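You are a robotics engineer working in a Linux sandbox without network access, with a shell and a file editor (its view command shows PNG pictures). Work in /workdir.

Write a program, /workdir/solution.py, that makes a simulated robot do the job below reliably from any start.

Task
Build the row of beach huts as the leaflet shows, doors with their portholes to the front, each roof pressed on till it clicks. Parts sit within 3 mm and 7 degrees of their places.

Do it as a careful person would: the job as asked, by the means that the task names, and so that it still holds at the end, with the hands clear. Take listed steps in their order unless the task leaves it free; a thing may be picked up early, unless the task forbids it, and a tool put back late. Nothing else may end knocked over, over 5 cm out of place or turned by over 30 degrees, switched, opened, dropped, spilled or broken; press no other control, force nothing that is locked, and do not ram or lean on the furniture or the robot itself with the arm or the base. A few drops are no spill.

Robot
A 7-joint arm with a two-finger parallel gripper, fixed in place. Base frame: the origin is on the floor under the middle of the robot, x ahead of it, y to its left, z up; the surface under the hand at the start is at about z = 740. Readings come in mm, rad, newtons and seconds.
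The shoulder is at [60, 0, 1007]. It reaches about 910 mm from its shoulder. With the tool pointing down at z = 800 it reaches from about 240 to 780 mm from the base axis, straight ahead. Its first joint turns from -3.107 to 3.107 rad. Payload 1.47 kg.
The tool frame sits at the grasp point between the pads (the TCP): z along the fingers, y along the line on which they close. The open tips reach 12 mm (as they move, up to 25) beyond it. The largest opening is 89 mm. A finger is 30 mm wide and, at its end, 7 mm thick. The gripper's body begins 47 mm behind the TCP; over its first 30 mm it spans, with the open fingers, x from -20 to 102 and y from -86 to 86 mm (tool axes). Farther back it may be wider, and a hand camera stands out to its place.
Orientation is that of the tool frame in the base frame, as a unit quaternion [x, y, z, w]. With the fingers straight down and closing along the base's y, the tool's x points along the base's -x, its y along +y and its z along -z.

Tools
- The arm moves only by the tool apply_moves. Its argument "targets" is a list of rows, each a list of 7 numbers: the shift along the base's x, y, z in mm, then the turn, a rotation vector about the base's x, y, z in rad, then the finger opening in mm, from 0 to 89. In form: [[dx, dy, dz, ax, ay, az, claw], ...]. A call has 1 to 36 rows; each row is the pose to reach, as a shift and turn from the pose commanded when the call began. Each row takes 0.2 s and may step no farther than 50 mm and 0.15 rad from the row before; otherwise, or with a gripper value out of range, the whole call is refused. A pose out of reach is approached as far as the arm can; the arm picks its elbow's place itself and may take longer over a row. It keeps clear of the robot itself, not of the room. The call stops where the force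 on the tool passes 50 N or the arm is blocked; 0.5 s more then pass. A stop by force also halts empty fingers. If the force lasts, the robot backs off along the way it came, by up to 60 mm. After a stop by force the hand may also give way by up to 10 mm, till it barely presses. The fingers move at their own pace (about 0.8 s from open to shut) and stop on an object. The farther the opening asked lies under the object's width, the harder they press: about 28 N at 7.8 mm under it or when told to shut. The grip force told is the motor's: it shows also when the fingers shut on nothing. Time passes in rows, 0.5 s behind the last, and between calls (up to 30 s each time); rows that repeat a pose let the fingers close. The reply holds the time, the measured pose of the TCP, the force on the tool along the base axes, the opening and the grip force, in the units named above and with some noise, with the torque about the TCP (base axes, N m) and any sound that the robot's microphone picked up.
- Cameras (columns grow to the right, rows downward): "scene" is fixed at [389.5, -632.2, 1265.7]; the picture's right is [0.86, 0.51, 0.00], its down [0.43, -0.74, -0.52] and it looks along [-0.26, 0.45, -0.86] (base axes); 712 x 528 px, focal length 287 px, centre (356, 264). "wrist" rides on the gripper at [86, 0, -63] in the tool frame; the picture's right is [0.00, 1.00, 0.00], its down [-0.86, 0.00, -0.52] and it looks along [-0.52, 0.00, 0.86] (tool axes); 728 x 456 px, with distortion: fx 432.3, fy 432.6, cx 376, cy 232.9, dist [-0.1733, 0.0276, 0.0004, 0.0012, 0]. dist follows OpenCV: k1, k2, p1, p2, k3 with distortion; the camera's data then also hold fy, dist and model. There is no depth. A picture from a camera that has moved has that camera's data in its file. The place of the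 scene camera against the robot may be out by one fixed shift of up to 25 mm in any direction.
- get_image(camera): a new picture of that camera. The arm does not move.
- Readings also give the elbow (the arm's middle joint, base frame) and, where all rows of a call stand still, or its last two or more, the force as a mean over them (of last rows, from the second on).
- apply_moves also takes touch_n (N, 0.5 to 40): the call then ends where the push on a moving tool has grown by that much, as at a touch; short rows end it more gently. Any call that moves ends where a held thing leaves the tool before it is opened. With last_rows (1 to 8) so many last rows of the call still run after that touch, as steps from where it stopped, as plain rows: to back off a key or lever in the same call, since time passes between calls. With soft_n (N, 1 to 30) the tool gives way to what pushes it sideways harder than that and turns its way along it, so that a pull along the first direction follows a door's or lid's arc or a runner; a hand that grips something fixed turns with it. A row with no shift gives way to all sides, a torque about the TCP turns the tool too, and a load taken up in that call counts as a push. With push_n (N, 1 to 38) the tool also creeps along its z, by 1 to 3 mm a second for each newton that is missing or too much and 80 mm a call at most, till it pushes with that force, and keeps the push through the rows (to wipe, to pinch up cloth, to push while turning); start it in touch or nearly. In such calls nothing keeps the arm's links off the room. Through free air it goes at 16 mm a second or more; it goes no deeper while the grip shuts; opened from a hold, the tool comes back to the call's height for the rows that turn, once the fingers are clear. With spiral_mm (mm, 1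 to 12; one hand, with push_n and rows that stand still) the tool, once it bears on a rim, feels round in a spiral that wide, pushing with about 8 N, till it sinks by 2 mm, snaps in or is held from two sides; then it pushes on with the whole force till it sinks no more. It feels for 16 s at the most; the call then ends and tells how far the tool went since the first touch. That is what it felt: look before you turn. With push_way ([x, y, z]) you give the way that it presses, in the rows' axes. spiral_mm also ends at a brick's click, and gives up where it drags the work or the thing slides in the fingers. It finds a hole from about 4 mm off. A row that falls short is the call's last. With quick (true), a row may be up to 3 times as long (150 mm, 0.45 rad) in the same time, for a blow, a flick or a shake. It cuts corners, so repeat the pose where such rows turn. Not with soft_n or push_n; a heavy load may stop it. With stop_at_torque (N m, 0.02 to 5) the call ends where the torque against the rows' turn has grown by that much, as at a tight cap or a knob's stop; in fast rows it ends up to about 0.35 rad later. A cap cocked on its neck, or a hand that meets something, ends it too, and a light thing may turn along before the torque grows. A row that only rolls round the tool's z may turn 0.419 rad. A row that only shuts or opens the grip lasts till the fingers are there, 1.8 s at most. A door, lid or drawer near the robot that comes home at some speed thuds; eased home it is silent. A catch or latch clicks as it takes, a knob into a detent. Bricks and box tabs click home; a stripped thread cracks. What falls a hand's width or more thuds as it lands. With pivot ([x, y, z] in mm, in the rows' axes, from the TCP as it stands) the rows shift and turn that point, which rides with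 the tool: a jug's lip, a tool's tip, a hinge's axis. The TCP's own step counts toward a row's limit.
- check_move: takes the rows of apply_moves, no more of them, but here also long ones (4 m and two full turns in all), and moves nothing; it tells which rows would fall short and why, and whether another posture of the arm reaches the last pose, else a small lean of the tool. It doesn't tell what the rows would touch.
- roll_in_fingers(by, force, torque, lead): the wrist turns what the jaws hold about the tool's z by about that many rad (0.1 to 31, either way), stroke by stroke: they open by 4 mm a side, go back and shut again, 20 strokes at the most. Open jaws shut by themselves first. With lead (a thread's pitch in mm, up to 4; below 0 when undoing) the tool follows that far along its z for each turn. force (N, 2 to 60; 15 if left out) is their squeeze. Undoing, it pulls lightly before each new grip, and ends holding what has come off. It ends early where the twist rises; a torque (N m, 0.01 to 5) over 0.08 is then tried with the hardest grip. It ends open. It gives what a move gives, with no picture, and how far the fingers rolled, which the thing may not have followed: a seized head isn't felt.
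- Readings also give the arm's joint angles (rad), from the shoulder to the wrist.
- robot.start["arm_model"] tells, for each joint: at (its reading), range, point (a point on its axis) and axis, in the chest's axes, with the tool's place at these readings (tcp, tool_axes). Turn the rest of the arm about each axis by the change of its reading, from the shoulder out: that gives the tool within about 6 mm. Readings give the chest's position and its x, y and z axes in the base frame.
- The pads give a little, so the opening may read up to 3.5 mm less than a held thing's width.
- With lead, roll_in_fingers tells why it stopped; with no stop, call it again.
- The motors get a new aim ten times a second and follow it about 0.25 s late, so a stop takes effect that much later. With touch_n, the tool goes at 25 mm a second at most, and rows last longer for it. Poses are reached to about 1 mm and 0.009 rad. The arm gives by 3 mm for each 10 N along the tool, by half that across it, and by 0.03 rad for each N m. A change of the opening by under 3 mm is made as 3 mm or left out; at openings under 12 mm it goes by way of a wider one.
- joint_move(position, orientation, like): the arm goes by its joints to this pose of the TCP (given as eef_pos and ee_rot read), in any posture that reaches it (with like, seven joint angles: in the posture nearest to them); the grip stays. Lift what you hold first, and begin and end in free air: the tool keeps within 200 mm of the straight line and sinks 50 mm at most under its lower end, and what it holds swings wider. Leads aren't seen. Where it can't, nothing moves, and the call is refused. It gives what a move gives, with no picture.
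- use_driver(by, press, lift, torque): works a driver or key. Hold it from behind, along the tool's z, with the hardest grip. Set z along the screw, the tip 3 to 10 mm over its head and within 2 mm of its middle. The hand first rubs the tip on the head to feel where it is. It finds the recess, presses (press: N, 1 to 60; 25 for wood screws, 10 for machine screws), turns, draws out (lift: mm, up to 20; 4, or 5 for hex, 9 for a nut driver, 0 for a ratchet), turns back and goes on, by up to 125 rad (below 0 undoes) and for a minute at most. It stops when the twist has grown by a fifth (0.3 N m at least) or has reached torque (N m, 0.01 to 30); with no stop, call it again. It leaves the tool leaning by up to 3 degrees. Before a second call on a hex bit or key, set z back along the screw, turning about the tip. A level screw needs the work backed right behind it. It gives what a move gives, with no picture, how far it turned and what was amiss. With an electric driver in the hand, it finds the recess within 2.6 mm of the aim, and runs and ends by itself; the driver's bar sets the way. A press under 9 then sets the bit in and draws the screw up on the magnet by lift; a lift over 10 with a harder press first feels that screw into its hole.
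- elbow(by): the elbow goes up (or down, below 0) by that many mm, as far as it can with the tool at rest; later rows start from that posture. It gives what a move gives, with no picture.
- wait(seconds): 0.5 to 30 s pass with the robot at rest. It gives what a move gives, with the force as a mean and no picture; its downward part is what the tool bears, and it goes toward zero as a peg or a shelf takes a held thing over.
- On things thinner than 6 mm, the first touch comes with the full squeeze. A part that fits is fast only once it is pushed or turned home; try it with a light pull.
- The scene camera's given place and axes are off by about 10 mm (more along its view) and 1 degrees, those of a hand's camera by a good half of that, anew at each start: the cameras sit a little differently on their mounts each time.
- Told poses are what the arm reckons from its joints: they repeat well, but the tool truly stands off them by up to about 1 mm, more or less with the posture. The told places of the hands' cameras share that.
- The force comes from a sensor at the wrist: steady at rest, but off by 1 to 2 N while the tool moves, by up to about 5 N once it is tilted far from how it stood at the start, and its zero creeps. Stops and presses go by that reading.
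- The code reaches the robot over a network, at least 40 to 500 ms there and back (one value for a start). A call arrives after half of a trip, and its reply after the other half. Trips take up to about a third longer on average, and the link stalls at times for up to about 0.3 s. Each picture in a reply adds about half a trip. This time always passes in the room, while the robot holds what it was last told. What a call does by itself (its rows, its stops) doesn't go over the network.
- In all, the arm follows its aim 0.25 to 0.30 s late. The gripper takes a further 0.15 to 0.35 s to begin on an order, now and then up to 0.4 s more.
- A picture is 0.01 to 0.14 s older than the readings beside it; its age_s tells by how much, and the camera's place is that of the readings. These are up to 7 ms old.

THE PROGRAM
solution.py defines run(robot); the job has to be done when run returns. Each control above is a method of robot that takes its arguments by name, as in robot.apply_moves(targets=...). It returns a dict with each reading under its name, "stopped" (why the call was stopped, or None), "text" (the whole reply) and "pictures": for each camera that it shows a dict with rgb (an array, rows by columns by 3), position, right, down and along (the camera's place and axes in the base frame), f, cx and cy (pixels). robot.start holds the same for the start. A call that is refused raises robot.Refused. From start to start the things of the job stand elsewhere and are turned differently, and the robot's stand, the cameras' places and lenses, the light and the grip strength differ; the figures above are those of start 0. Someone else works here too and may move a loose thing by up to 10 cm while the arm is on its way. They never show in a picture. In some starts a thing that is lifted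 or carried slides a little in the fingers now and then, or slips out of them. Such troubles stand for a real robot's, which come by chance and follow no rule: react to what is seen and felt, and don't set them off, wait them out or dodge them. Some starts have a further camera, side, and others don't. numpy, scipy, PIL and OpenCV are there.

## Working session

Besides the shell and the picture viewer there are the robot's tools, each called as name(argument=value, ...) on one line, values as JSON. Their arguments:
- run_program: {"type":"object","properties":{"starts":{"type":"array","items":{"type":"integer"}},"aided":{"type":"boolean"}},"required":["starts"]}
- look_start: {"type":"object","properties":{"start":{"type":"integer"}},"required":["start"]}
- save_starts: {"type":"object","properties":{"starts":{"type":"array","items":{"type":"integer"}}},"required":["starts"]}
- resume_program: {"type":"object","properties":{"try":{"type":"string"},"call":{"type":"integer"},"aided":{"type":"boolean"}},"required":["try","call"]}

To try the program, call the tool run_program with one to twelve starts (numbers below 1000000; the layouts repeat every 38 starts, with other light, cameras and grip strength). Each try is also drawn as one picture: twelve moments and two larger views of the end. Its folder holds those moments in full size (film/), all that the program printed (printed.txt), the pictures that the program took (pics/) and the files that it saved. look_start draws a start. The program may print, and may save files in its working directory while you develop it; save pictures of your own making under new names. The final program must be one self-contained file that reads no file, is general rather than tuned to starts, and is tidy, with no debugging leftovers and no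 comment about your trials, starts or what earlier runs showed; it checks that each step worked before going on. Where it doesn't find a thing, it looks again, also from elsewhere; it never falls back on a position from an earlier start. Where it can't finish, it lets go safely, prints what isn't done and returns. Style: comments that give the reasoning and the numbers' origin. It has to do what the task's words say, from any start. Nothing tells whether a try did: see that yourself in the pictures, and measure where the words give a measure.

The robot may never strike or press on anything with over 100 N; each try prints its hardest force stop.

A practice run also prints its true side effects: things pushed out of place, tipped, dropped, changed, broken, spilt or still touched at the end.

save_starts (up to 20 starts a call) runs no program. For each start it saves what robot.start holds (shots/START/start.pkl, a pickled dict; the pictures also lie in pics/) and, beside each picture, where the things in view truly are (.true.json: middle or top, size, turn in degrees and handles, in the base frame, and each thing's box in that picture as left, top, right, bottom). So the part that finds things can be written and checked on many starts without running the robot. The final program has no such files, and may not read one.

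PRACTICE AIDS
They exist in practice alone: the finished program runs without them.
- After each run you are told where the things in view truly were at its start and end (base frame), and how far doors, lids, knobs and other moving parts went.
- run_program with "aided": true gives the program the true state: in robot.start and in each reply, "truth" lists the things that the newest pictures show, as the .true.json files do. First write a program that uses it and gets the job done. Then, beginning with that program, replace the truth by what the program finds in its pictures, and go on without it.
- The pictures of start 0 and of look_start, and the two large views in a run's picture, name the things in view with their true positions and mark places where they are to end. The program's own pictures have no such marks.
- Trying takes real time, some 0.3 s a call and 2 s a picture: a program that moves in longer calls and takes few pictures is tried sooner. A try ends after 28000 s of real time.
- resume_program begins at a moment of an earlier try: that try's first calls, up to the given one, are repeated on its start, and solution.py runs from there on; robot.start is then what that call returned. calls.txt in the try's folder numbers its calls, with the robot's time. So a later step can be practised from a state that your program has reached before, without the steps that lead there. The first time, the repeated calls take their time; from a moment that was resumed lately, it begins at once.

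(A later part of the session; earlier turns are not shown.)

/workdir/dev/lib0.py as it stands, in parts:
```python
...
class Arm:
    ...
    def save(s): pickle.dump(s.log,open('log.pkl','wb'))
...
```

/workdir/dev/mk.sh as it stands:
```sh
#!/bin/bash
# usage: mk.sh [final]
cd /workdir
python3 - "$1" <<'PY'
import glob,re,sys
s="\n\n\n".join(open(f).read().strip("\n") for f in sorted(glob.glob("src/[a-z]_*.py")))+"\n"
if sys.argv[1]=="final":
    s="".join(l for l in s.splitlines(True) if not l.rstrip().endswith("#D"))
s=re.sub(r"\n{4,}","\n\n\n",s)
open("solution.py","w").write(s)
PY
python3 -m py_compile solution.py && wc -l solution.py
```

```bash
cd /workdir; cp solution.py v/final_b.py; sh dev/mk.sh; cat dev/sabd.py >> solution.py; cat dev/sabd.py
```

```text
2448 solution.py


# practice only: lets each door fall once on its way; builds only huts and doors
def _sabotage():
    import random
    global stages
    old, done, all_stages = Hand.bring, set(), stages
    stages = lambda *a: all_stages(*a)[:2]
    def bring(self, T, q):
        room, arm = self.room, self.arm
        if room.held.kind == "door" and room.held.colour not in done:
            done.add(room.held.colour); claw = arm.claw; B = room.beach.T
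            spot = apply(B, (random.choice((-70, 20, 80)), -45, 0))
            P = arm.T @ room.held.T
            T2 = shifted(arm.T, spot + 22 * EZ - P[:3, 3])
            room.travel(shifted(T2, 40 * EZ), arm.kinematics.postures(T2)[0][1])
            arm.line(turned(T2, random.choice((-1, -1, 1)) * 0.3 * P[:3, 0], T2[:3, 3]))
            log("SABOTAGE", room.held); arm.grip(40); arm.shift(60 * EZ); arm.grip(claw)
            self.carry(None)
        return old(self, T, q)
    Hand.bring = bring
_sabotage()
```

run_program(starts=[2])

```text
start 2: the program ran to its end; ended at 3352 s after 1256 calls; force stops 0; side effects: none; picture: runs/035_start2/film.png
truly, at the start (base frame, mm): model beach middle [361.0, -296.0, 756.0], turned -129.0 degrees; red beach hut middle [509.0, -100.0, 774.0], turned -140.0 degrees; yellow hut door middle [223.0, -477.0, 775.0], turned -135.0 degrees; finial middle [28.0, -638.0, 760.0], turned 47.0 degrees; yellow beach hut middle [587.0, 80.0, 774.0], turned -140.0 degrees; blue hut door middle [265.0, -520.0, 775.0], turned -135.0 degrees; finial middle [182.0, -477.0, 768.0], turned 81.0 degrees; green beach hut middle [453.0, -33.0, 774.0], turned -140.0 degrees; red hut door middle [173.0, -527.0, 775.0], turned -135.0 degrees; finial middle [128.0, -528.0, 768.0], turned -20.0 degrees; blue beach hut middle [520.0, 23.0, 774.0], turned -140.0 degrees; green hut door middle [216.0, -569.0, 775.0], turned -135.0 degrees; finial middle [134.0, -426.0, 768.0], turned -153.0 degrees; rowing boat middle [55.0, -581.0, 759.0], turned -157.0 degrees; gull post middle [205.0, -656.0, 768.0], turned 60.0 degrees; parasol middle [-21.0, -460.0, 770.0], turned 178.0 degrees
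truly, at the end (base frame, mm): model beach middle [361.0, -296.0, 756.0], turned -129.0 degrees; red beach hut middle [462.0, -236.0, 786.0], turned -130.0 degrees; yellow hut door middle [446.0, -223.0, 785.0], turned -130.0 degrees; finial middle [28.0, -638.0, 760.0], turned 47.0 degrees; yellow beach hut middle [415.0, -293.0, 786.0], turned -130.0 degrees; blue hut door middle [401.0, -280.0, 785.0], turned -130.0 degrees; finial middle [182.0, -477.0, 768.0], turned 81.0 degrees; green beach hut middle [368.0, -350.0, 786.0], turned -130.0 degrees; red hut door middle [353.0, -337.0, 785.0], turned -130.0 degrees; finial middle [128.0, -528.0, 768.0], turned -20.0 degrees; blue beach hut middle [322.0, -407.0, 786.0], turned -129.0 degrees; green hut door middle [306.0, -395.0, 785.0], turned -129.0 degrees; finial middle [134.0, -426.0, 768.0], turned -153.0 degrees; rowing boat middle [55.0, -581.0, 759.0], turned -157.0 degrees; gull post middle [205.0, -656.0, 768.0], turned 60.0 degrees; parasol middle [-21.0, -460.0, 770.0], turned 178.0 degrees
red hut: it isn't where it was.
yellow door: it slipped out of the fingers.
blue door: it slipped out of the fingers.
red door: it slipped out of the fingers.
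green door: it slipped out of the fingers.
green door: it didn't stay as it was set down.
green door: it didn't stay as it was set down.
green door: it slipped out of the fingers.
green door: it can't be put in as it is held.
green door: it slipped out of the fingers.
The row of beach huts is built.
```

```bash
cd /workdir; sh dev/mk.sh final; cmp solution.py v/final_b.py && echo same; ls runs/035_start2/pics | tail -5; grep -n "green\|SABO" runs/035_start2/log.txt | tail -60 | cut -c1-200
```

```text
2407 solution.py
same
993_wrist.png
995_wrist.json
995_wrist.png
998_wrist.json
998_wrist.png
113:  MISHAP green door: it slipped out of the fingers call 301 view 77
116:found green door [-68. -43.   7.] 90 2.5 0.55
163:green door on the blue hut aside green door: cost 9.1 tilts 10/80 w43.0 rise 0 call 470 view 140
164:    seen green door [ 0.5 -0.1  0. ] [-0.1 -0.1  0.1] 2.7 0.55 
167:    seen green door [ 0.3  0.  -0. ] [-0.   0.   0.1] -3.0 0.04 UNSURE
168:  MISHAP green door: it didn't stay as it was set down call 490 view 144
171:    seen green door [2.5 1.6 6.5] [-0.   0.  -0.3] -0.8 0.08 UNSURE
173:found green door [-289. -106.  -10.] 90 2.9 0.55
176:    seen green door [-0.1  0.2  0.3] [ 0. -0. -0.] 2.9 0.54 UNSURE
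177:red door on the green hut aside red door: cost 9.5 tilts 10/80 w43.0 rise 0 call 514 view 153
183:    seen green door [ 0.1 -0.2 -0.2] [0.  0.  0.1] 2.9 0.53 UNSURE
184:red door on the green hut: cost 0.7 tilts 0/0 w5.0 rise 16 call 558 view 163
202:    seen green door [ 0.1  0.1 -0. ] [ 0. -0. -0.] 3.0 0.57 UNSURE
209:    seen green door [-0.1  0.  -0.2] [0.  0.  0.1] 2.9 0.55 UNSURE
210:green door on the blue hut aside green door: cost 10.7 tilts 10/80 w43.0 rise 0 call 635 view 185
211:    seen green door [ 0.2  0.1 -0.3] [ 0.  -0.  -0.1] 3.0 0.47 UNSURE
214:    seen green door [-2.1 -6.3  0. ] [ 1.6 -7.4  2.7] 2.2 0.20 UNSURE
215:  MISHAP green door: it didn't stay as it was set down call 658 view 189
218:    seen green door [-2.6 -4.5  7.4] [ 4.4 -5.1  1.1] -0.1 0.12 UNSURE
219:found green door [-244.  -69.   -9.] 90 2.9 0.55
222:    seen green door [ 0.1  0.2 -0.1] [0. 0. 0.] 2.8 0.53 UNSURE
229:    seen green door [-0.   0.2 -0.1] [-0. -0.  0.] 2.9 0.53 UNSURE
230:green door on the blue hut aside green door: cost 11.5 tilts 10/80 w43.0 rise 0 call 714 view 208
231:    seen green door [ 0.2  0.2 -0.4] [-0.1 -0.  -0. ] 2.9 0.51 UNSURE
235:    seen green door [0.1 0.7 0.1] [  0.2 180.    0.1] 2.2 0.59 UNSURE
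237:    seen green door [-0.5 -0.6 -1. ] [-0.  0. -0.] 2.9 0.53 
244:green door on the blue hut aside green door: cost 5.5 tilts 40/50 w5.0 rise 0 call 781 view 225
245:    seen green door [ 0.  -0.2 -0.4] [-0.   0.   0.2] 2.7 0.61 
248:  MISHAP green door: it slipped out of the fingers call 791 view 227
251:found green door [-268.  -83.   14.] 180 2.2 0.42
260:green door on the blue hut aside green door: cost 5.9 tilts 40/50 w5.0 rise 0 call 836 view 240
261:    seen green door [ 0.1  0.2 -0.3] [-0.1  0.  -0.1] 2.8 0.60 
264:    seen green door [-0.7 -0.9  0. ] [-0.  -0.  -0.1] 3.0 0.52 
266:green door on the blue hut: cost 6.1 tilts 50/40 w5.0 rise 28 call 866 view 247
267:    seen green door [ 0.5 -0.1  0.3] [ 0.   0.1 -0.1] 3.0 0.64 
273:  MISHAP green door: it can't be put in as it is held call 883 view 250
277:    seen green door [-0.6 -0.3 -0.1] [-0.1 -0.   0. ] 2.2 0.45 
281:    seen green door [-1.1 -0.4 -0.9] [0.  0.  0.1] 2.8 0.55 
283:green door on the blue hut: cost 0.8 tilts 0/0 w5.0 rise 16 call 910 view 259
284:    seen green door [-0.4  0.3 -0.9] [0.  0.  0.1] 3.0 0.59 
288:  MISHAP green door: it slipped out of the fingers call 922 view 261
290:found green door [-188.  -47.  -13.] 91 2.9 0.52
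293:    seen green door [-0.1  0.1  0.3] [0.  0.1 0.1] 3.0 0.49 UNSURE
300:    seen green door [-0.2 -0.2 -0.1] [ 0.  -0.  -0.1] 2.8 0.44 UNSURE
307:    seen green door [ 0.1  0.1 -0.1] [0.  0.1 0.2] 3.0 0.49 UNSURE
314:    seen green door [0.3 0.1 0.3] [ 0.  -0.  -0.2] 2.9 0.46 UNSURE
315:green door on the blue hut aside green door: cost 4.2 tilts 0/0 w55 rise 0 call 1050 view 300
316:    seen green door [-0.3  0.1 -0.2] [0.  0.  0.2] 3.0 0.51 UNSURE
319:    seen green door [ 1.3  0.4 -0. ] [ 1.5  9.3 -2.8] 2.5 0.42 UNSURE
321:    seen green door [ 1.  -0.  -4.6] [-7.4  0.9 -2.7] 2.8 0.56 UNSURE
328:    seen green door [-0.1  0.1 -0.2] [-0.1 -0.  -0. ] 2.7 0.53 UNSURE
344:    seen green door [ 0.  0. -0.] [-0.1  0.  -0. ] 2.9 0.57 UNSURE
345:green door on the blue hut aside green door: cost 10.5 tilts 10/80 w43.0 rise 0 call 1154 view 328
346:    seen green door [ 0.2  0.2 -0.2] [0.  0.  0.2] 2.8 0.62 UNSURE
349:    seen green door [ 0.1  0.7 -0.1] [-0.  0. -0.] 2.1 0.52 UNSURE
350:    seen green door [-0.3 -1.2 -0.2] [ 0.1  0.  -0.2] 2.5 0.41 
351:green door on the blue hut: cost 1.2 tilts 0/0 w43.0 rise 14 call 1186 view 335
352:    seen green door [ 0.3 -0.1 -0.1] [0.  0.  0.2] 2.6 0.55 
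365:    seen green door [-0.9 -1.1 -0.1] [-2.4  2.6  1.8] 2.4 0.74 
368:    shows green door 4 [ 0.1 -0.1  0.2] 1.1 0.46
```

```bash
cd /workdir; cat > dev/last.py <<'E'
import sys,glob
from PIL import Image
# last wrist pictures of the given runs, as one sheet
runs=sys.argv[2:]; n=int(sys.argv[1])
W,H=546,342
S=Image.new('RGB',(W*min(n,3),H*len(runs)*((n+2)//3)))
k=0
for r in runs:
    fs=sorted(glob.glob(f'runs/{r}/pics/*_wrist.png'),key=lambda f:int(f.split('/')[-1].split('_')[0]))[-n:]
    for i,f in enumerate(fs):
        S.paste(Image.open(f).resize((W,H),Image.LANCZOS),((i%3)*W,(k+i//3)*H))
    k+=(n+2)//3
S.save('v/a.png')
E
python3 dev/last.py 6 035_start2
```

```text
(no output)
```

View /workdir/v/a.png

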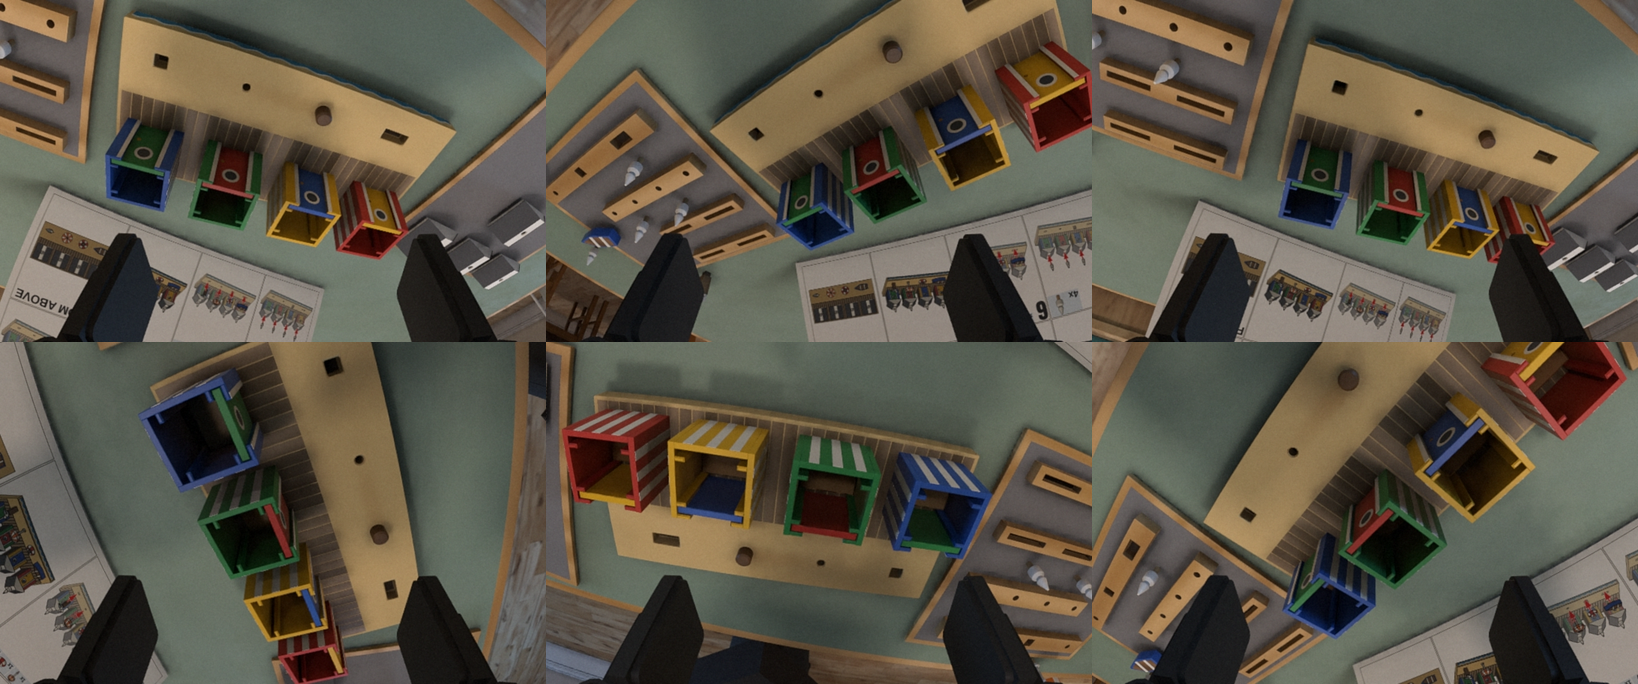

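run_program(starts=[12786,90008,2468,33333,650])

```text
start 12786: the program ran to its end; ended at 1323 s after 618 calls; force stops 0; side effects: none; picture: runs/036_start12786/film.png
truly, at the start (base frame, mm): model beach middle [444.0, -314.0, 756.0], turned -137.0 degrees; red beach hut middle [569.0, -78.0, 774.0], turned -125.0 degrees; yellow hut door middle [242.0, -454.0, 775.0], turned -136.0 degrees; finial middle [82.0, -595.0, 768.0], turned 168.0 degrees; yellow beach hut middle [600.0, 116.0, 774.0], turned -125.0 degrees; blue hut door middle [284.0, -497.0, 775.0], turned -136.0 degrees; green beach hut middle [498.0, -28.0, 774.0], turned -125.0 degrees; red hut door middle [192.0, -502.0, 775.0], turned -136.0 degrees; blue beach hut middle [549.0, 44.0, 774.0], turned -125.0 degrees; green hut door middle [233.0, -545.0, 775.0], turned -136.0 degrees; finial middle [169.0, -476.0, 768.0], turned 172.0 degrees; rowing boat middle [-20.0, -439.0, 751.0], turned 0.0 degrees; gull post middle [113.0, -628.0, 776.0], turned -68.0 degrees; parasol middle [20.0, -518.0, 778.0], turned 79.0 degrees; lifebuoy middle [291.0, -720.0, 745.0], turned -18.0 degrees; hut roof middle [620.0, -6.0, 762.0], turned -125.0 degrees
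truly, at the end (base frame, mm): model beach middle [444.0, -314.0, 756.0], turned -137.0 degrees; red beach hut middle [553.0, -268.0, 786.0], turned -137.0 degrees; yellow hut door middle [539.0, -254.0, 785.0], turned -137.0 degrees; finial middle [552.0, -268.0, 843.0], turned -151.0 degrees; yellow beach hut middle [499.0, -318.0, 786.0], turned -138.0 degrees; blue hut door middle [485.0, -304.0, 785.0], turned -137.0 degrees; finial middle [498.0, -318.0, 843.0], turned -13.0 degrees; green beach hut middle [444.0, -369.0, 786.0], turned -137.0 degrees; red hut door middle [430.0, -355.0, 785.0], turned -137.0 degrees; finial middle [390.0, -419.0, 843.0], turned -79.0 degrees; blue beach hut middle [390.0, -419.0, 786.0], turned -137.0 degrees; green hut door middle [376.0, -405.0, 785.0], turned -137.0 degrees; finial middle [444.0, -369.0, 843.0], turned -126.0 degrees; rowing boat middle [482.0, -215.0, 764.0], turned -137.0 degrees; gull post middle [325.0, -360.0, 779.0], turned -137.0 degrees; parasol middle [380.0, -310.0, 780.0], turned 103.0 degrees
The row of beach huts is built.

start 90008: the program ran to its end; ended at 1336 s after 636 calls; force stops 0; side effects: none; picture: runs/036_start90008/film.png
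truly, at the start (base frame, mm): model beach middle [416.0, -429.0, 756.0], turned -139.0 degrees; red beach hut middle [583.0, -227.0, 774.0], turned -130.0 degrees; yellow hut door middle [258.0, -583.0, 775.0], turned -135.0 degrees; yellow beach hut middle [630.0, -37.0, 774.0], turned -130.0 degrees; blue hut door middle [301.0, -626.0, 775.0], turned -135.0 degrees; green beach hut middle [515.0, -157.0, 774.0], turned -129.0 degrees; red hut door middle [209.0, -633.0, 775.0], turned -135.0 degrees; blue beach hut middle [573.0, -104.0, 774.0], turned -130.0 degrees; green hut door middle [251.0, -675.0, 775.0], turned -135.0 degrees; rowing boat middle [68.0, -722.0, 751.0], turned -85.0 degrees; gull post middle [255.0, -629.0, 776.0], turned -55.0 degrees; parasol middle [23.0, -636.0, 778.0], turned -132.0 degrees; lifebuoy middle [177.0, -747.0, 753.0], turned -161.0 degrees; hut roof middle [640.0, -160.0, 762.0], turned -130.0 degrees; hut roof middle [763.0, -149.0, 762.0], turned -130.0 degrees; hut roof middle [706.0, -216.0, 762.0], turned -130.0 degrees
truly, at the end (base frame, mm): model beach middle [416.0, -429.0, 756.0], turned -139.0 degrees; red beach hut middle [526.0, -387.0, 786.0], turned -139.0 degrees; yellow hut door middle [514.0, -372.0, 785.0], turned -139.0 degrees; finial middle [526.0, -387.0, 843.0], turned 61.0 degrees; yellow beach hut middle [471.0, -435.0, 786.0], turned -139.0 degrees; blue hut door middle [457.0, -420.0, 785.0], turned -139.0 degrees; finial middle [358.0, -532.0, 843.0], turned 104.0 degrees; green beach hut middle [415.0, -483.0, 786.0], turned -139.0 degrees; red hut door middle [402.0, -468.0, 785.0], turned -139.0 degrees; finial middle [471.0, -436.0, 843.0], turned -173.0 degrees; blue beach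 hut middle [358.0, -532.0, 786.0], turned -139.0 degrees; green hut door middle [345.0, -517.0, 785.0], turned -140.0 degrees; finial middle [415.0, -484.0, 843.0], turned -108.0 degrees; rowing boat middle [458.0, -331.0, 764.0], turned -139.0 degrees; gull post middle [296.0, -471.0, 779.0], turned -139.0 degrees; parasol middle [352.0, -423.0, 780.0], turned -139.0 degrees
yellow hut: it isn't where it was.
The row of beach huts is built.

start 2468: the program ran to its end; ended at 1335 s after 631 calls; force stops 0; side effects: none; picture: runs/036_start2468/film.png
truly, at the start (base frame, mm): model beach middle [408.0, -342.0, 756.0], turned -137.0 degrees; red beach hut middle [574.0, -164.0, 774.0], turned -133.0 degrees; yellow hut door middle [258.0, -513.0, 775.0], turned -135.0 degrees; yellow beach hut middle [631.0, 24.0, 774.0], turned -133.0 degrees; blue hut door middle [300.0, -555.0, 775.0], turned -135.0 degrees; green beach hut middle [511.0, -105.0, 774.0], turned -133.0 degrees; red hut door middle [208.0, -562.0, 775.0], turned -135.0 degrees; blue beach hut middle [571.0, -40.0, 774.0], turned -133.0 degrees; green hut door middle [251.0, -605.0, 775.0], turned -135.0 degrees; rowing boat middle [-54.0, -587.0, 751.0], turned 147.0 degrees; gull post middle [56.0, -639.0, 768.0], turned 156.0 degrees; parasol middle [123.0, -704.0, 770.0], turned 134.0 degrees; hut roof middle [634.0, -100.0, 762.0], turned -133.0 degrees; hut roof middle [758.0, -95.0, 762.0], turned -133.0 degrees; hut roof middle [698.0, -159.0, 762.0], turned -133.0 degrees; hut roof middle [638.0, -223.0, 762.0], turned -133.0 degrees
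truly, at the end (base frame, mm): model beach middle [408.0, -342.0, 756.0], turned -137.0 degrees; red beach hut middle [517.0, -297.0, 786.0], turned -137.0 degrees; yellow hut door middle [503.0, -281.0, 785.0], turned -137.0 degrees; finial middle [516.0, -297.0, 843.0], turned -34.0 degrees; yellow beach hut middle [462.0, -347.0, 786.0], turned -137.0 degrees; blue hut door middle [449.0, -332.0, 785.0], turned -138.0 degrees; finial middle [353.0, -447.0, 843.0], turned -30.0 degrees; green beach hut middle [408.0, -397.0, 786.0], turned -138.0 degrees; red hut door middle [394.0, -382.0, 785.0], turned -138.0 degrees; finial middle [462.0, -346.0, 843.0], turned 92.0 degrees; blue beach hut middle [354.0, -447.0, 786.0], turned -137.0 degrees; green hut door middle [340.0, -432.0, 785.0], turned -137.0 degrees; finial middle [408.0, -397.0, 843.0], turned -113.0 degrees; rowing boat middle [447.0, -243.0, 764.0], turned -137.0 degrees; gull post middle [290.0, -388.0, 779.0], turned -137.0 degrees; parasol middle [344.0, -338.0, 780.0], turned 163.0 degrees
The row of beach huts is built.

start 33333: the program ran to its end; ended at 1341 s after 616 calls; force stops 0; side effects: none; picture: runs/036_start33333/film.png
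truly, at the start (base frame, mm): model beach middle [534.0, -390.0, 756.0], turned -128.0 degrees; red beach hut middle [650.0, -147.0, 774.0], turned -147.0 degrees; yellow hut door middle [359.0, -557.0, 775.0], turned -134.0 degrees; finial middle [285.0, -503.0, 768.0], turned 91.0 degrees; yellow beach hut middle [780.0, 20.0, 774.0], turned -147.0 degrees; blue hut door middle [402.0, -600.0, 775.0], turned -134.0 degrees; finial middle [304.0, -568.0, 768.0], turned 127.0 degrees; green beach hut middle [633.0, -76.0, 774.0], turned -147.0 degrees; red hut door middle [310.0, -607.0, 775.0], turned -134.0 degrees; finial middle [252.0, -534.0, 768.0], turned -78.0 degrees; blue beach hut middle [707.0, -28.0, 774.0], turned -147.0 degrees; green hut door middle [353.0, -649.0, 775.0], turned -134.0 degrees; finial middle [269.0, -588.0, 768.0], turned -109.0 degrees; rowing boat middle [155.0, -502.0, 751.0], turned -176.0 degrees; gull post middle [260.0, -777.0, 768.0], turned 17.0 degrees; parasol middle [270.0, -352.0, 770.0], turned -126.0 degrees
truly, at the end (base frame, mm): model beach middle [534.0, -390.0, 756.0], turned -128.0 degrees; red beach hut middle [633.0, -327.0, 786.0], turned -128.0 degrees; yellow hut door middle [617.0, -314.0, 785.0], turned -127.0 degrees; finial middle [632.0, -327.0, 843.0], turned 137.0 degrees; yellow beach hut middle [588.0, -385.0, 786.0], turned -128.0 degrees; blue hut door middle [572.0, -373.0, 785.0], turned -128.0 degrees; finial middle [543.0, -443.0, 843.0], turned 153.0 degrees; green beach hut middle [543.0, -443.0, 786.0], turned -128.0 degrees; red hut door middle [527.0, -431.0, 785.0], turned -128.0 degrees; finial middle [588.0, -386.0, 843.0], turned -37.0 degrees; blue beach hut middle [498.0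, -502.0, 786.0], turned -128.0 degrees; green hut door middle [482.0, -490.0, 785.0], turned -128.0 degrees; finial middle [498.0, -502.0, 843.0], turned -91.0 degrees; rowing boat middle [555.0, -286.0, 764.0], turned -128.0 degrees; gull post middle [425.0, -455.0, 779.0], turned -128.0 degrees; parasol middle [469.0, -397.0, 780.0], turned -128.0 degrees
The row of beach huts is built.

start 650: the program ran to its end; ended at 1425 s after 604 calls; force stops 0; side effects: none; picture: runs/036_start650/film.png
truly, at the start (base frame, mm): model beach middle [368.0, -374.0, 756.0], turned -135.0 degrees; red beach hut middle [512.0, -195.0, 774.0], turned 160.0 degrees; yellow hut door middle [223.0, -548.0, 775.0], turned -135.0 degrees; finial middle [15.0, -530.0, 768.0], turned -166.0 degrees; yellow beach hut middle [583.0, -14.0, 774.0], turned 89.0 degrees; blue hut door middle [265.0, -590.0, 775.0], turned -135.0 degrees; finial middle [134.0, -515.0, 768.0], turned 170.0 degrees; green beach hut middle [457.0, -133.0, 774.0], turned -130.0 degrees; red hut door middle [173.0, -598.0, 775.0], turned -135.0 degrees; finial middle [104.0, -614.0, 768.0], turned 144.0 degrees; blue beach hut middle [513.0, -65.0, 774.0], turned -130.0 degrees; green hut door middle [216.0, -640.0, 775.0], turned -135.0 degrees; finial middle [73.0, -573.0, 768.0], turned 127.0 degrees; rowing boat middle [-5.0, -657.0, 751.0], turned 5.0 degrees; gull post middle [13.0, -719.0, 768.0], turned -174.0 degrees; parasol middle [258.0, -665.0, 770.0], turned 121.0 degrees
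truly, at the end (base frame, mm): model beach middle [406.0, -418.0, 756.0], turned -127.0 degrees; red beach hut middle [504.0, -353.0, 786.0], turned -127.0 degrees; yellow hut door middle [488.0, -341.0, 785.0], turned -127.0 degrees; finial middle [504.0, -353.0, 843.0], turned -110.0 degrees; yellow beach hut middle [460.0, -412.0, 786.0], turned -127.0 degrees; blue hut door middle [444.0, -400.0, 785.0], turned -127.0 degrees; finial middle [461.0, -412.0, 843.0], turned -136.0 degrees; green beach hut middle [416.0, -471.0, 786.0], turned -127.0 degrees; red hut door middle [400.0, -460.0, 785.0], turned -127.0 degrees; finial middle [372.0, -531.0, 843.0], turned -158.0 degrees; blue beach hut middle [372.0, -530.0, 786.0], turned -127.0 degrees; green hut door middle [356.0, -518.0, 785.0], turned -127.0 degrees; finial middle [415.0, -471.0, 843.0], turned 179.0 degrees; rowing boat middle [425.0, -313.0, 764.0], turned -127.0 degrees; gull post middle [297.0, -484.0, 779.0], turned -127.0 degrees; parasol middle [342.0, -426.0, 780.0], turned 113.0 degrees
The row of beach huts is built.
```

```bash
cd /workdir; python3 dev/last.py 3 036_start12786 036_start90008 036_start2468 036_start33333 036_start650
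```

```text
(no output)
```

View /workdir/v/a.png

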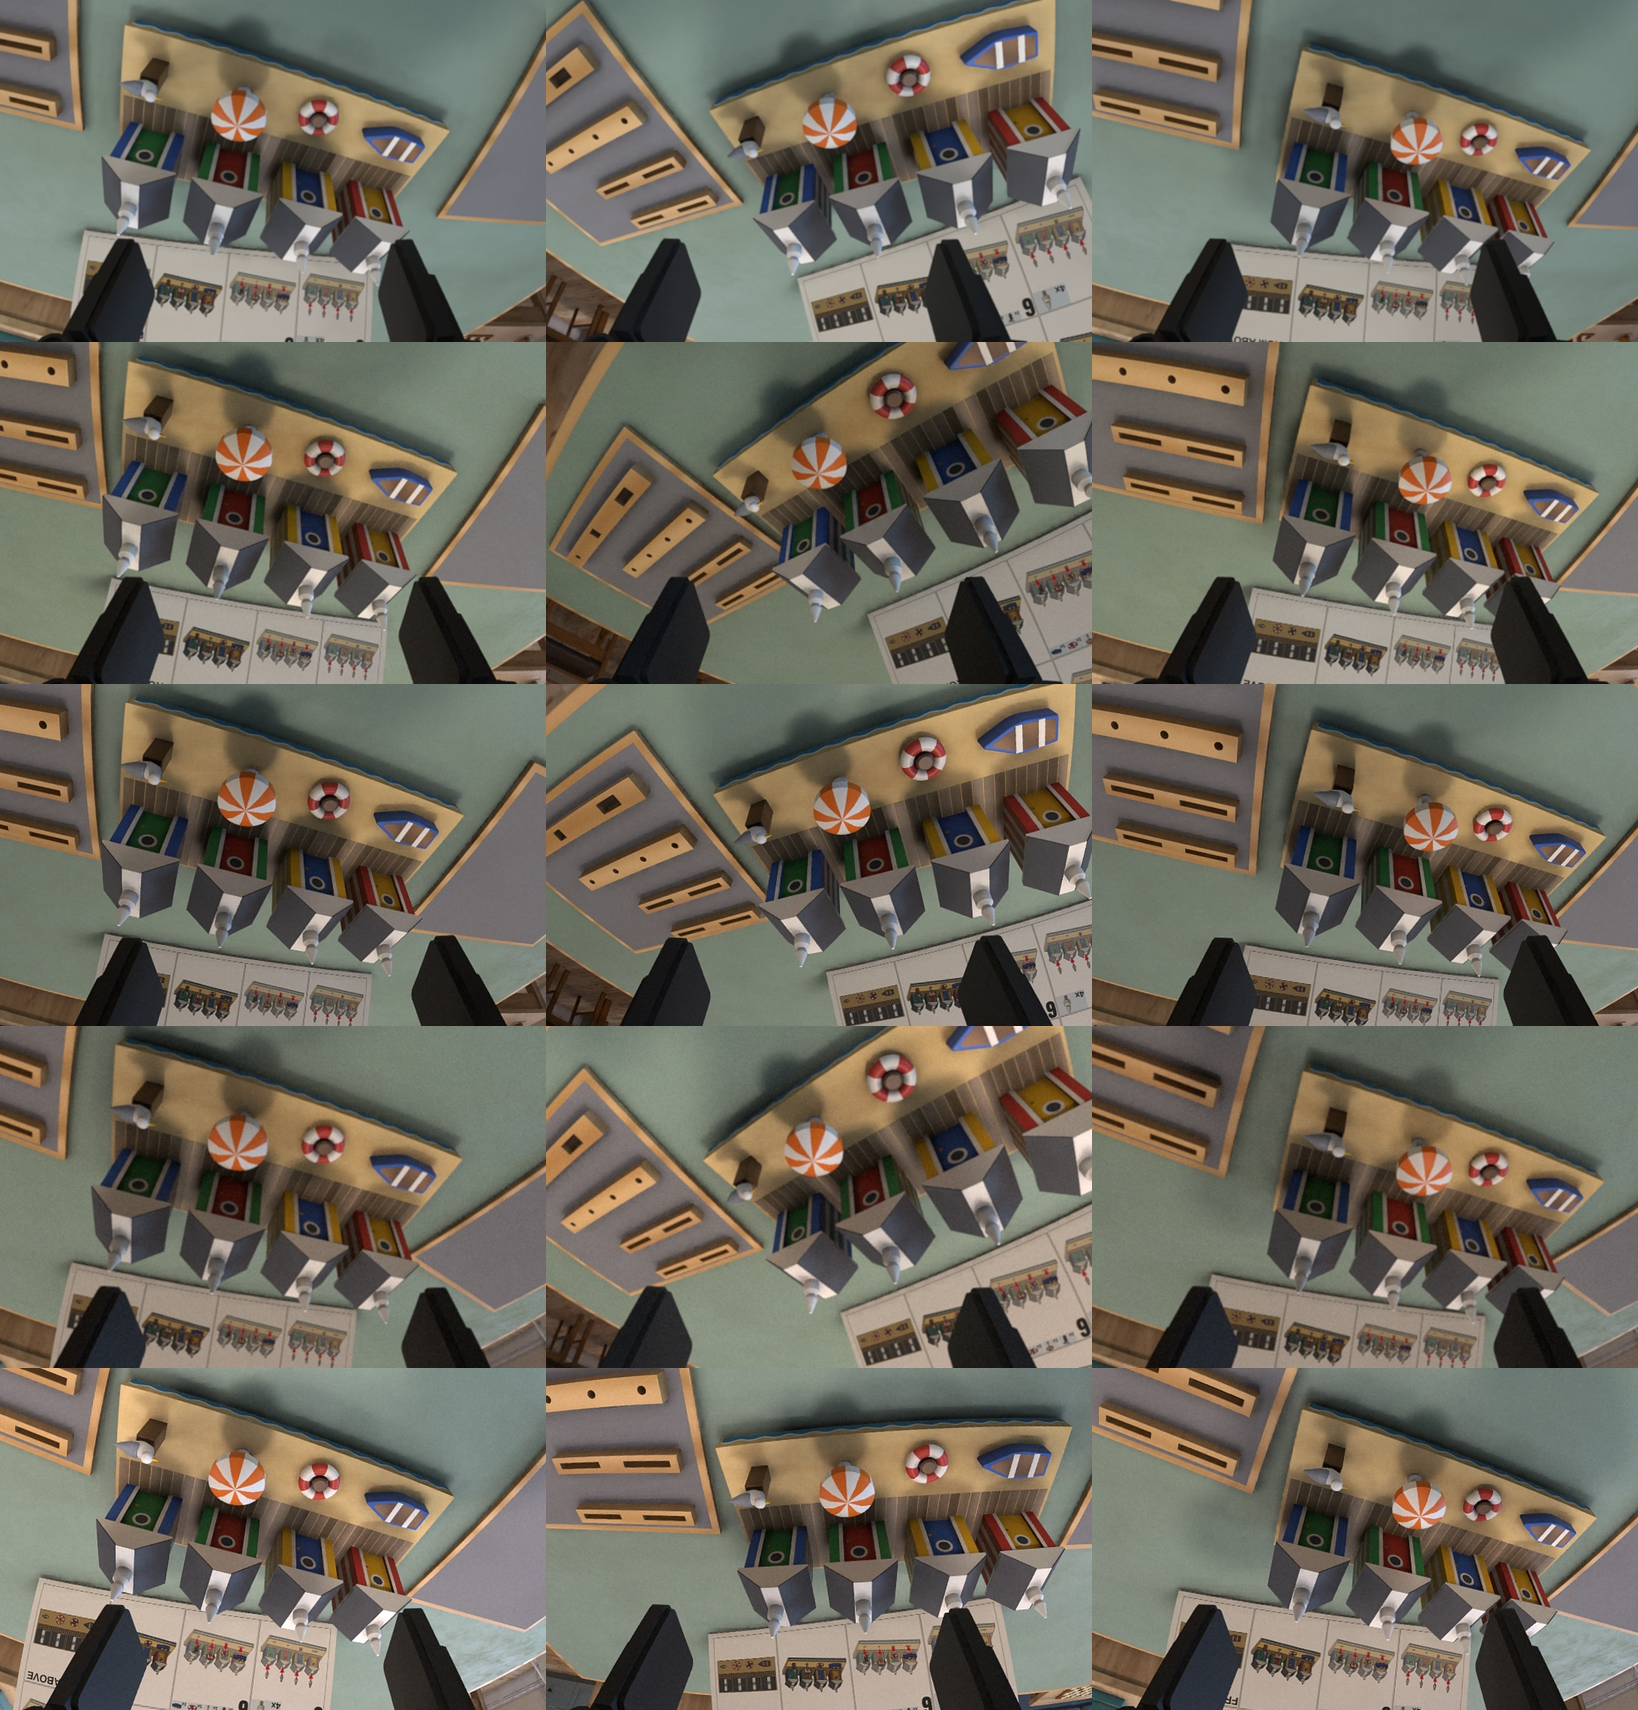

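run_program(starts=[4100,77777,18001,56565,999])

```text
start 4100: the program ran to its end; ended at 1380 s after 596 calls; force stops 0; side effects: none; picture: runs/037_start4100/film.png
truly, at the start (base frame, mm): model beach middle [447.0, 0.0, 756.0], turned -99.0 degrees; red beach hut middle [456.0, 250.0, 774.0], turned -157.0 degrees; yellow hut door middle [495.0, -230.0, 775.0], turned -90.0 degrees; finial middle [306.0, -25.0, 760.0], turned 85.0 degrees; yellow beach hut middle [382.0, 447.0, 774.0], turned -93.0 degrees; blue hut door middle [555.0, -230.0, 775.0], turned -90.0 degrees; green beach hut middle [373.0, 271.0, 774.0], turned -93.0 degrees; red hut door middle [495.0, -300.0, 775.0], turned -90.0 degrees; blue beach hut middle [378.0, 359.0, 774.0], turned -93.0 degrees; green hut door middle [555.0, -300.0, 775.0], turned -90.0 degrees; rowing boat middle [300.0, -368.0, 751.0], turned -27.0 degrees; gull post middle [314.0, -269.0, 768.0], turned -57.0 degrees; parasol middle [442.0, -479.0, 770.0], turned 142.0 degrees; lifebuoy middle [371.0, -512.0, 745.0], turned 116.0 degrees; hut roof middle [472.0, 351.0, 762.0], turned 66.0 degrees; hut roof middle [542.0, 449.0, 762.0], turned -27.0 degrees
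truly, at the end (base frame, mm): model beach middle [447.0, 0.0, 756.0], turned -99.0 degrees; red beach hut middle [503.0, 104.0, 786.0], turned -99.0 degrees; yellow hut door middle [483.0, 107.0, 785.0], turned -99.0 degrees; finial middle [503.0, 104.0, 843.0], turned 168.0 degrees; yellow beach hut middle [492.0, 31.0, 786.0], turned -99.0 degrees; blue hut door middle [472.0, 34.0, 785.0], turned -99.0 degrees; finial middle [492.0, 31.0, 843.0], turned 141.0 degrees; green beach hut middle [481.0, -42.0, 786.0], turned -99.0 degrees; red hut door middle [462.0, -40.0, 785.0], turned -99.0 degrees; finial middle [482.0, -42.0, 843.0], turned -138.0 degrees; blue beach hut middle [470.0, -115.0, 786.0], turned -99.0 degrees; green hut door middle [450.0, -112.0, 785.0], turned -99.0 degrees; finial middle [470.0, -115.0, 843.0], turned 51.0 degrees; rowing boat middle [415.0, 101.0, 764.0], turned -98.0 degrees; gull post middle [383.0, -110.0, 779.0], turned -99.0 degrees; parasol middle [394.0, -37.0, 780.0], turned -99.0 degrees
The row of beach huts is built.

start 77777: the program ran to its end; ended at 1829 s after 690 calls; force stops 0; side effects: none; picture: runs/037_start77777/film.png
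truly, at the start (base frame, mm): model beach middle [452.0, -318.0, 756.0], turned -133.0 degrees; red beach hut middle [583.0, -130.0, 774.0], turned -139.0 degrees; yellow hut door middle [293.0, -477.0, 775.0], turned -135.0 degrees; finial middle [276.0, -225.0, 760.0], turned -71.0 degrees; yellow beach hut middle [657.0, 52.0, 774.0], turned -139.0 degrees; blue hut door middle [336.0, -520.0, 775.0], turned -135.0 degrees; finial middle [223.0, -495.0, 768.0], turned -101.0 degrees; green beach hut middle [525.0, -65.0, 774.0], turned -139.0 degrees; red hut door middle [244.0, -527.0, 775.0], turned -135.0 degrees; finial middle [188.0, -556.0, 754.0], turned -135.0 degrees; blue beach hut middle [591.0, -7.0, 774.0], turned -139.0 degrees; green hut door middle [286.0, -569.0, 775.0], turned -135.0 degrees; finial middle [177.0, -454.0, 768.0], turned -89.0 degrees; rowing boat middle [252.0, -679.0, 753.0], turned 13.0 degrees; gull post middle [304.0, -648.0, 768.0], turned 23.0 degrees; parasol middle [131.0, -677.0, 770.0], turned 29.0 degrees
truly, at the end (base frame, mm): model beach middle [452.0, -318.0, 756.0], turned -133.0 degrees; red beach hut middle [557.0, -263.0, 786.0], turned -133.0 degrees; yellow hut door middle [542.0, -250.0, 785.0], turned -133.0 degrees; finial middle [557.0, -264.0, 843.0], turned -57.0 degrees; yellow beach hut middle [507.0, -318.0, 786.0], turned -133.0 degrees; blue hut door middle [492.0, -305.0, 785.0], turned -132.0 degrees; finial middle [456.0, -372.0, 843.0], turned -42.0 degrees; green beach hut middle [456.0, -372.0, 786.0], turned -133.0 degrees; red hut door middle [442.0, -358.0, 785.0], turned -133.0 degrees; finial middle [406.0, -426.0, 843.0], turned -90.0 degrees; blue beach hut middle [406.0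, -426.0, 786.0], turned -133.0 degrees; green hut door middle [392.0, -413.0, 785.0], turned -132.0 degrees; finial middle [507.0, -318.0, 843.0], turned -39.0 degrees; rowing boat middle [483.0, -216.0, 764.0], turned -133.0 degrees; gull post middle [337.0, -372.0, 779.0], turned -133.0 degrees; parasol middle [387.0, -319.0, 780.0], turned 47.0 degrees
boat: the fingers didn't close on it.
boat: the fingers didn't close on it.
The row of beach huts is built.

start 18001: the program ran to its end; ended at 1528 s after 612 calls; force stops 0; side effects: none; picture: runs/037_start18001/film.png
truly, at the start (base frame, mm): model beach middle [494.0, 259.0, 756.0], turned -92.0 degrees; red beach hut middle [443.0, 489.0, 774.0], turned -83.0 degrees; yellow hut door middle [495.0, 20.0, 775.0], turned -90.0 degrees; finial middle [300.0, 359.0, 760.0], turned 57.0 degrees; yellow beach hut middle [335.0, 654.0, 774.0], turned -83.0 degrees; blue hut door middle [555.0, 20.0, 775.0], turned -90.0 degrees; finial middle [430.0, -10.0, 770.0], turned -90.0 degrees; green beach hut middle [362.0, 488.0, 774.0], turned 88.0 degrees; red hut door middle [495.0, -50.0, 775.0], turned -90.0 degrees; finial middle [469.0, -23.0, 768.0], turned -126.0 degrees; blue beach hut middle [346.0, 566.0, 774.0], turned -83.0 degrees; green hut door middle [555.0, -50.0, 775.0], turned -90.0 degrees; finial middle [403.0, -92.0, 768.0], turned 68.0 degrees; rowing boat middle [310.0, 202.0, 751.0], turned 44.0 degrees; gull post middle [529.0, -18.0, 776.0], turned 100.0 degrees; parasol middle [462.0, -195.0, 778.0], turned 1.0 degrees
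truly, at the end (base frame, mm): model beach middle [494.0, 259.0, 756.0], turned -92.0 degrees; red beach hut middle [539.0, 368.0, 786.0], turned -93.0 degrees; yellow hut door middle [519.0, 370.0, 785.0], turned -92.0 degrees; finial middle [536.0, 295.0, 843.0], turned 50.0 degrees; yellow beach hut middle [536.0, 295.0, 786.0], turned -93.0 degrees; blue hut door middle [516.0, 296.0, 785.0], turned -93.0 degrees; finial middle [539.0, 368.0, 843.0], turned -76.0 degrees; green beach hut middle [532.0, 221.0, 786.0], turned -92.0 degrees; red hut door middle [512.0, 221.0, 785.0], turned -92.0 degrees; finial middle [529.0, 147.0, 843.0], turned 178.0 degrees; blue beach hut middle [529.0, 147.0, 786.0], turned -92.0 degrees; green hut door middle [510.0, 148.0, 785.0], turned -92.0 degrees; finial middle [532.0, 221.0, 843.0], turned 108.0 degrees; rowing boat middle [451.0, 356.0, 764.0], turned -92.0 degrees; gull post middle [442.0, 143.0, 779.0], turned -93.0 degrees; parasol middle [446.0, 216.0, 780.0], turned 27.0 degrees
The row of beach huts is built.

start 56565: the program ran to its end; ended at 1638 s after 708 calls; force stops 0; side effects: none; picture: runs/037_start56565/film.png
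truly, at the start (base frame, mm): model beach middle [541.0, -411.0, 756.0], turned -131.0 degrees; red beach hut middle [670.0, -190.0, 774.0], turned -128.0 degrees; yellow hut door middle [364.0, -548.0, 775.0], turned -135.0 degrees; finial middle [112.0, -641.0, 760.0], turned 130.0 degrees; yellow beach hut middle [714.0, 10.0, 774.0], turned -100.0 degrees; blue hut door middle [406.0, -591.0, 775.0], turned -135.0 degrees; finial middle [242.0, -546.0, 768.0], turned -70.0 degrees; green beach hut middle [600.0, -124.0, 774.0], turned 36.0 degrees; red hut door middle [315.0, -598.0, 775.0], turned -135.0 degrees; finial middle [265.0, -593.0, 768.0], turned 55.0 degrees; blue beach hut middle [656.0, -67.0, 774.0], turned -128.0 degrees; green hut door middle [357.0, -640.0, 775.0], turned -135.0 degrees; finial middle [313.0, -557.0, 768.0], turned -73.0 degrees; rowing boat middle [182.0, -627.0, 759.0], turned 162.0 degrees; gull post middle [246.0, -767.0, 768.0], turned -155.0 degrees; parasol middle [175.0, -486.0, 770.0], turned -41.0 degrees
truly, at the end (base frame, mm): model beach middle [541.0, -411.0, 756.0], turned -131.0 degrees; red beach hut middle [644.0, -353.0, 786.0], turned -131.0 degrees; yellow hut door middle [629.0, -340.0, 785.0], turned -131.0 degrees; finial middle [643.0, -353.0, 843.0], turned 179.0 degrees; yellow beach hut middle [595.0, -409.0, 786.0], turned -131.0 degrees; blue hut door middle [580.0, -396.0, 785.0], turned -130.0 degrees; finial middle [595.0, -409.0, 843.0], turned -19.0 degrees; green beach hut middle [547.0, -465.0, 786.0], turned -131.0 degrees; red hut door middle [532.0, -452.0, 785.0], turned -130.0 degrees; finial middle [499.0, -521.0, 843.0], turned 44.0 degrees; blue beach hut middle [499.0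, -521.0, 786.0], turned -131.0 degrees; green hut door middle [484.0, -508.0, 785.0], turned -131.0 degrees; finial middle [548.0, -465.0, 843.0], turned -25.0 degrees; rowing boat middle [567.0, -308.0, 764.0], turned -130.0 degrees; gull post middle [429.0, -470.0, 779.0], turned -131.0 degrees; parasol middle [476.0, -414.0, 780.0], turned -71.0 degrees
buoy: it slipped out of the fingers.
The row of beach huts is built.

start 999: the program ran to its end; ended at 1716 s after 729 calls; force stops 0; side effects: none; picture: runs/037_start999/film.png
truly, at the start (base frame, mm): model beach middle [534.0, -377.0, 756.0], turned -131.0 degrees; red beach hut middle [636.0, -147.0, 774.0], turned -52.0 degrees; yellow hut door middle [331.0, -513.0, 775.0], turned -136.0 degrees; finial middle [355.0, -535.0, 768.0], turned 135.0 degrees; yellow beach hut middle [700.0, 34.0, 774.0], turned -138.0 degrees; blue hut door middle [373.0, -556.0, 775.0], turned -136.0 degrees; finial middle [225.0, -570.0, 768.0], turned 179.0 degrees; green beach hut middle [569.0, -83.0, 774.0], turned -138.0 degrees; red hut door middle [281.0, -562.0, 775.0], turned -136.0 degrees; finial middle [176.0, -530.0, 768.0], turned 74.0 degrees; blue beach hut middle [634.0, -24.0, 774.0], turned -138.0 degrees; green hut door middle [322.0, -605.0, 775.0], turned -136.0 degrees; finial middle [277.0, -526.0, 768.0], turned -82.0 degrees; rowing boat middle [326.0, -663.0, 751.0], turned -68.0 degrees; gull post middle [417.0, -602.0, 768.0], turned -162.0 degrees; parasol middle [97.0, -498.0, 768.0], turned 39.0 degrees
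truly, at the end (base frame, mm): model beach middle [534.0, -377.0, 756.0], turned -131.0 degrees; red beach hut middle [637.0, -319.0, 786.0], turned -131.0 degrees; yellow hut door middle [621.0, -306.0, 785.0], turned -131.0 degrees; finial middle [491.0, -487.0, 843.0], turned 151.0 degrees; yellow beach hut middle [588.0, -375.0, 786.0], turned -131.0 degrees; blue hut door middle [573.0, -361.0, 785.0], turned -131.0 degrees; finial middle [540.0, -430.0, 843.0], turned -133.0 degrees; green beach hut middle [540.0, -430.0, 786.0], turned -131.0 degrees; red hut door middle [525.0, -417.0, 785.0], turned -131.0 degrees; finial middle [588.0, -375.0, 843.0], turned 132.0 degrees; blue beach hut middle [491.0, -487.0, 786.0], turned -131.0 degrees; green hut door middle [476.0, -473.0, 785.0], turned -130.0 degrees; finial middle [636.0, -319.0, 843.0], turned -79.0 degrees; rowing boat middle [561.0, -273.0, 764.0], turned -131.0 degrees; gull post middle [421.0, -435.0, 779.0], turned -131.0 degrees; parasol middle [469.0, -379.0, 780.0], turned 51.0 degrees
green hut: it slipped out of the fingers.
The row of beach huts is built.
```

```bash
cd /workdir; python3 dev/last.py 3 037_start4100 037_start77777 037_start18001 037_start56565 037_start999; cmp solution.py v/final_b.py && echo same; for r in runs/036_* runs/037_*; do echo $r $(grep -ci "snap" $r/calls.txt) $(grep -ci "thud" $r/calls.txt); done; head -5 runs/037_start999/calls.txt | cut -c1-250
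```

```text
same
runs/036_start12786 0 0
runs/036_start2468 0 0
runs/036_start33333 0 0
runs/036_start650 0 0
runs/036_start90008 0 0
runs/037_start18001 0 0
runs/037_start4100 0 0
runs/037_start56565 0 0
runs/037_start77777 0 0
runs/037_start999 0 0
1 5.2 s apply_moves
2 5.5 s get_image
3 13.5 s apply_moves
4 18.3 s apply_moves
5 20.4 s apply_moves
```

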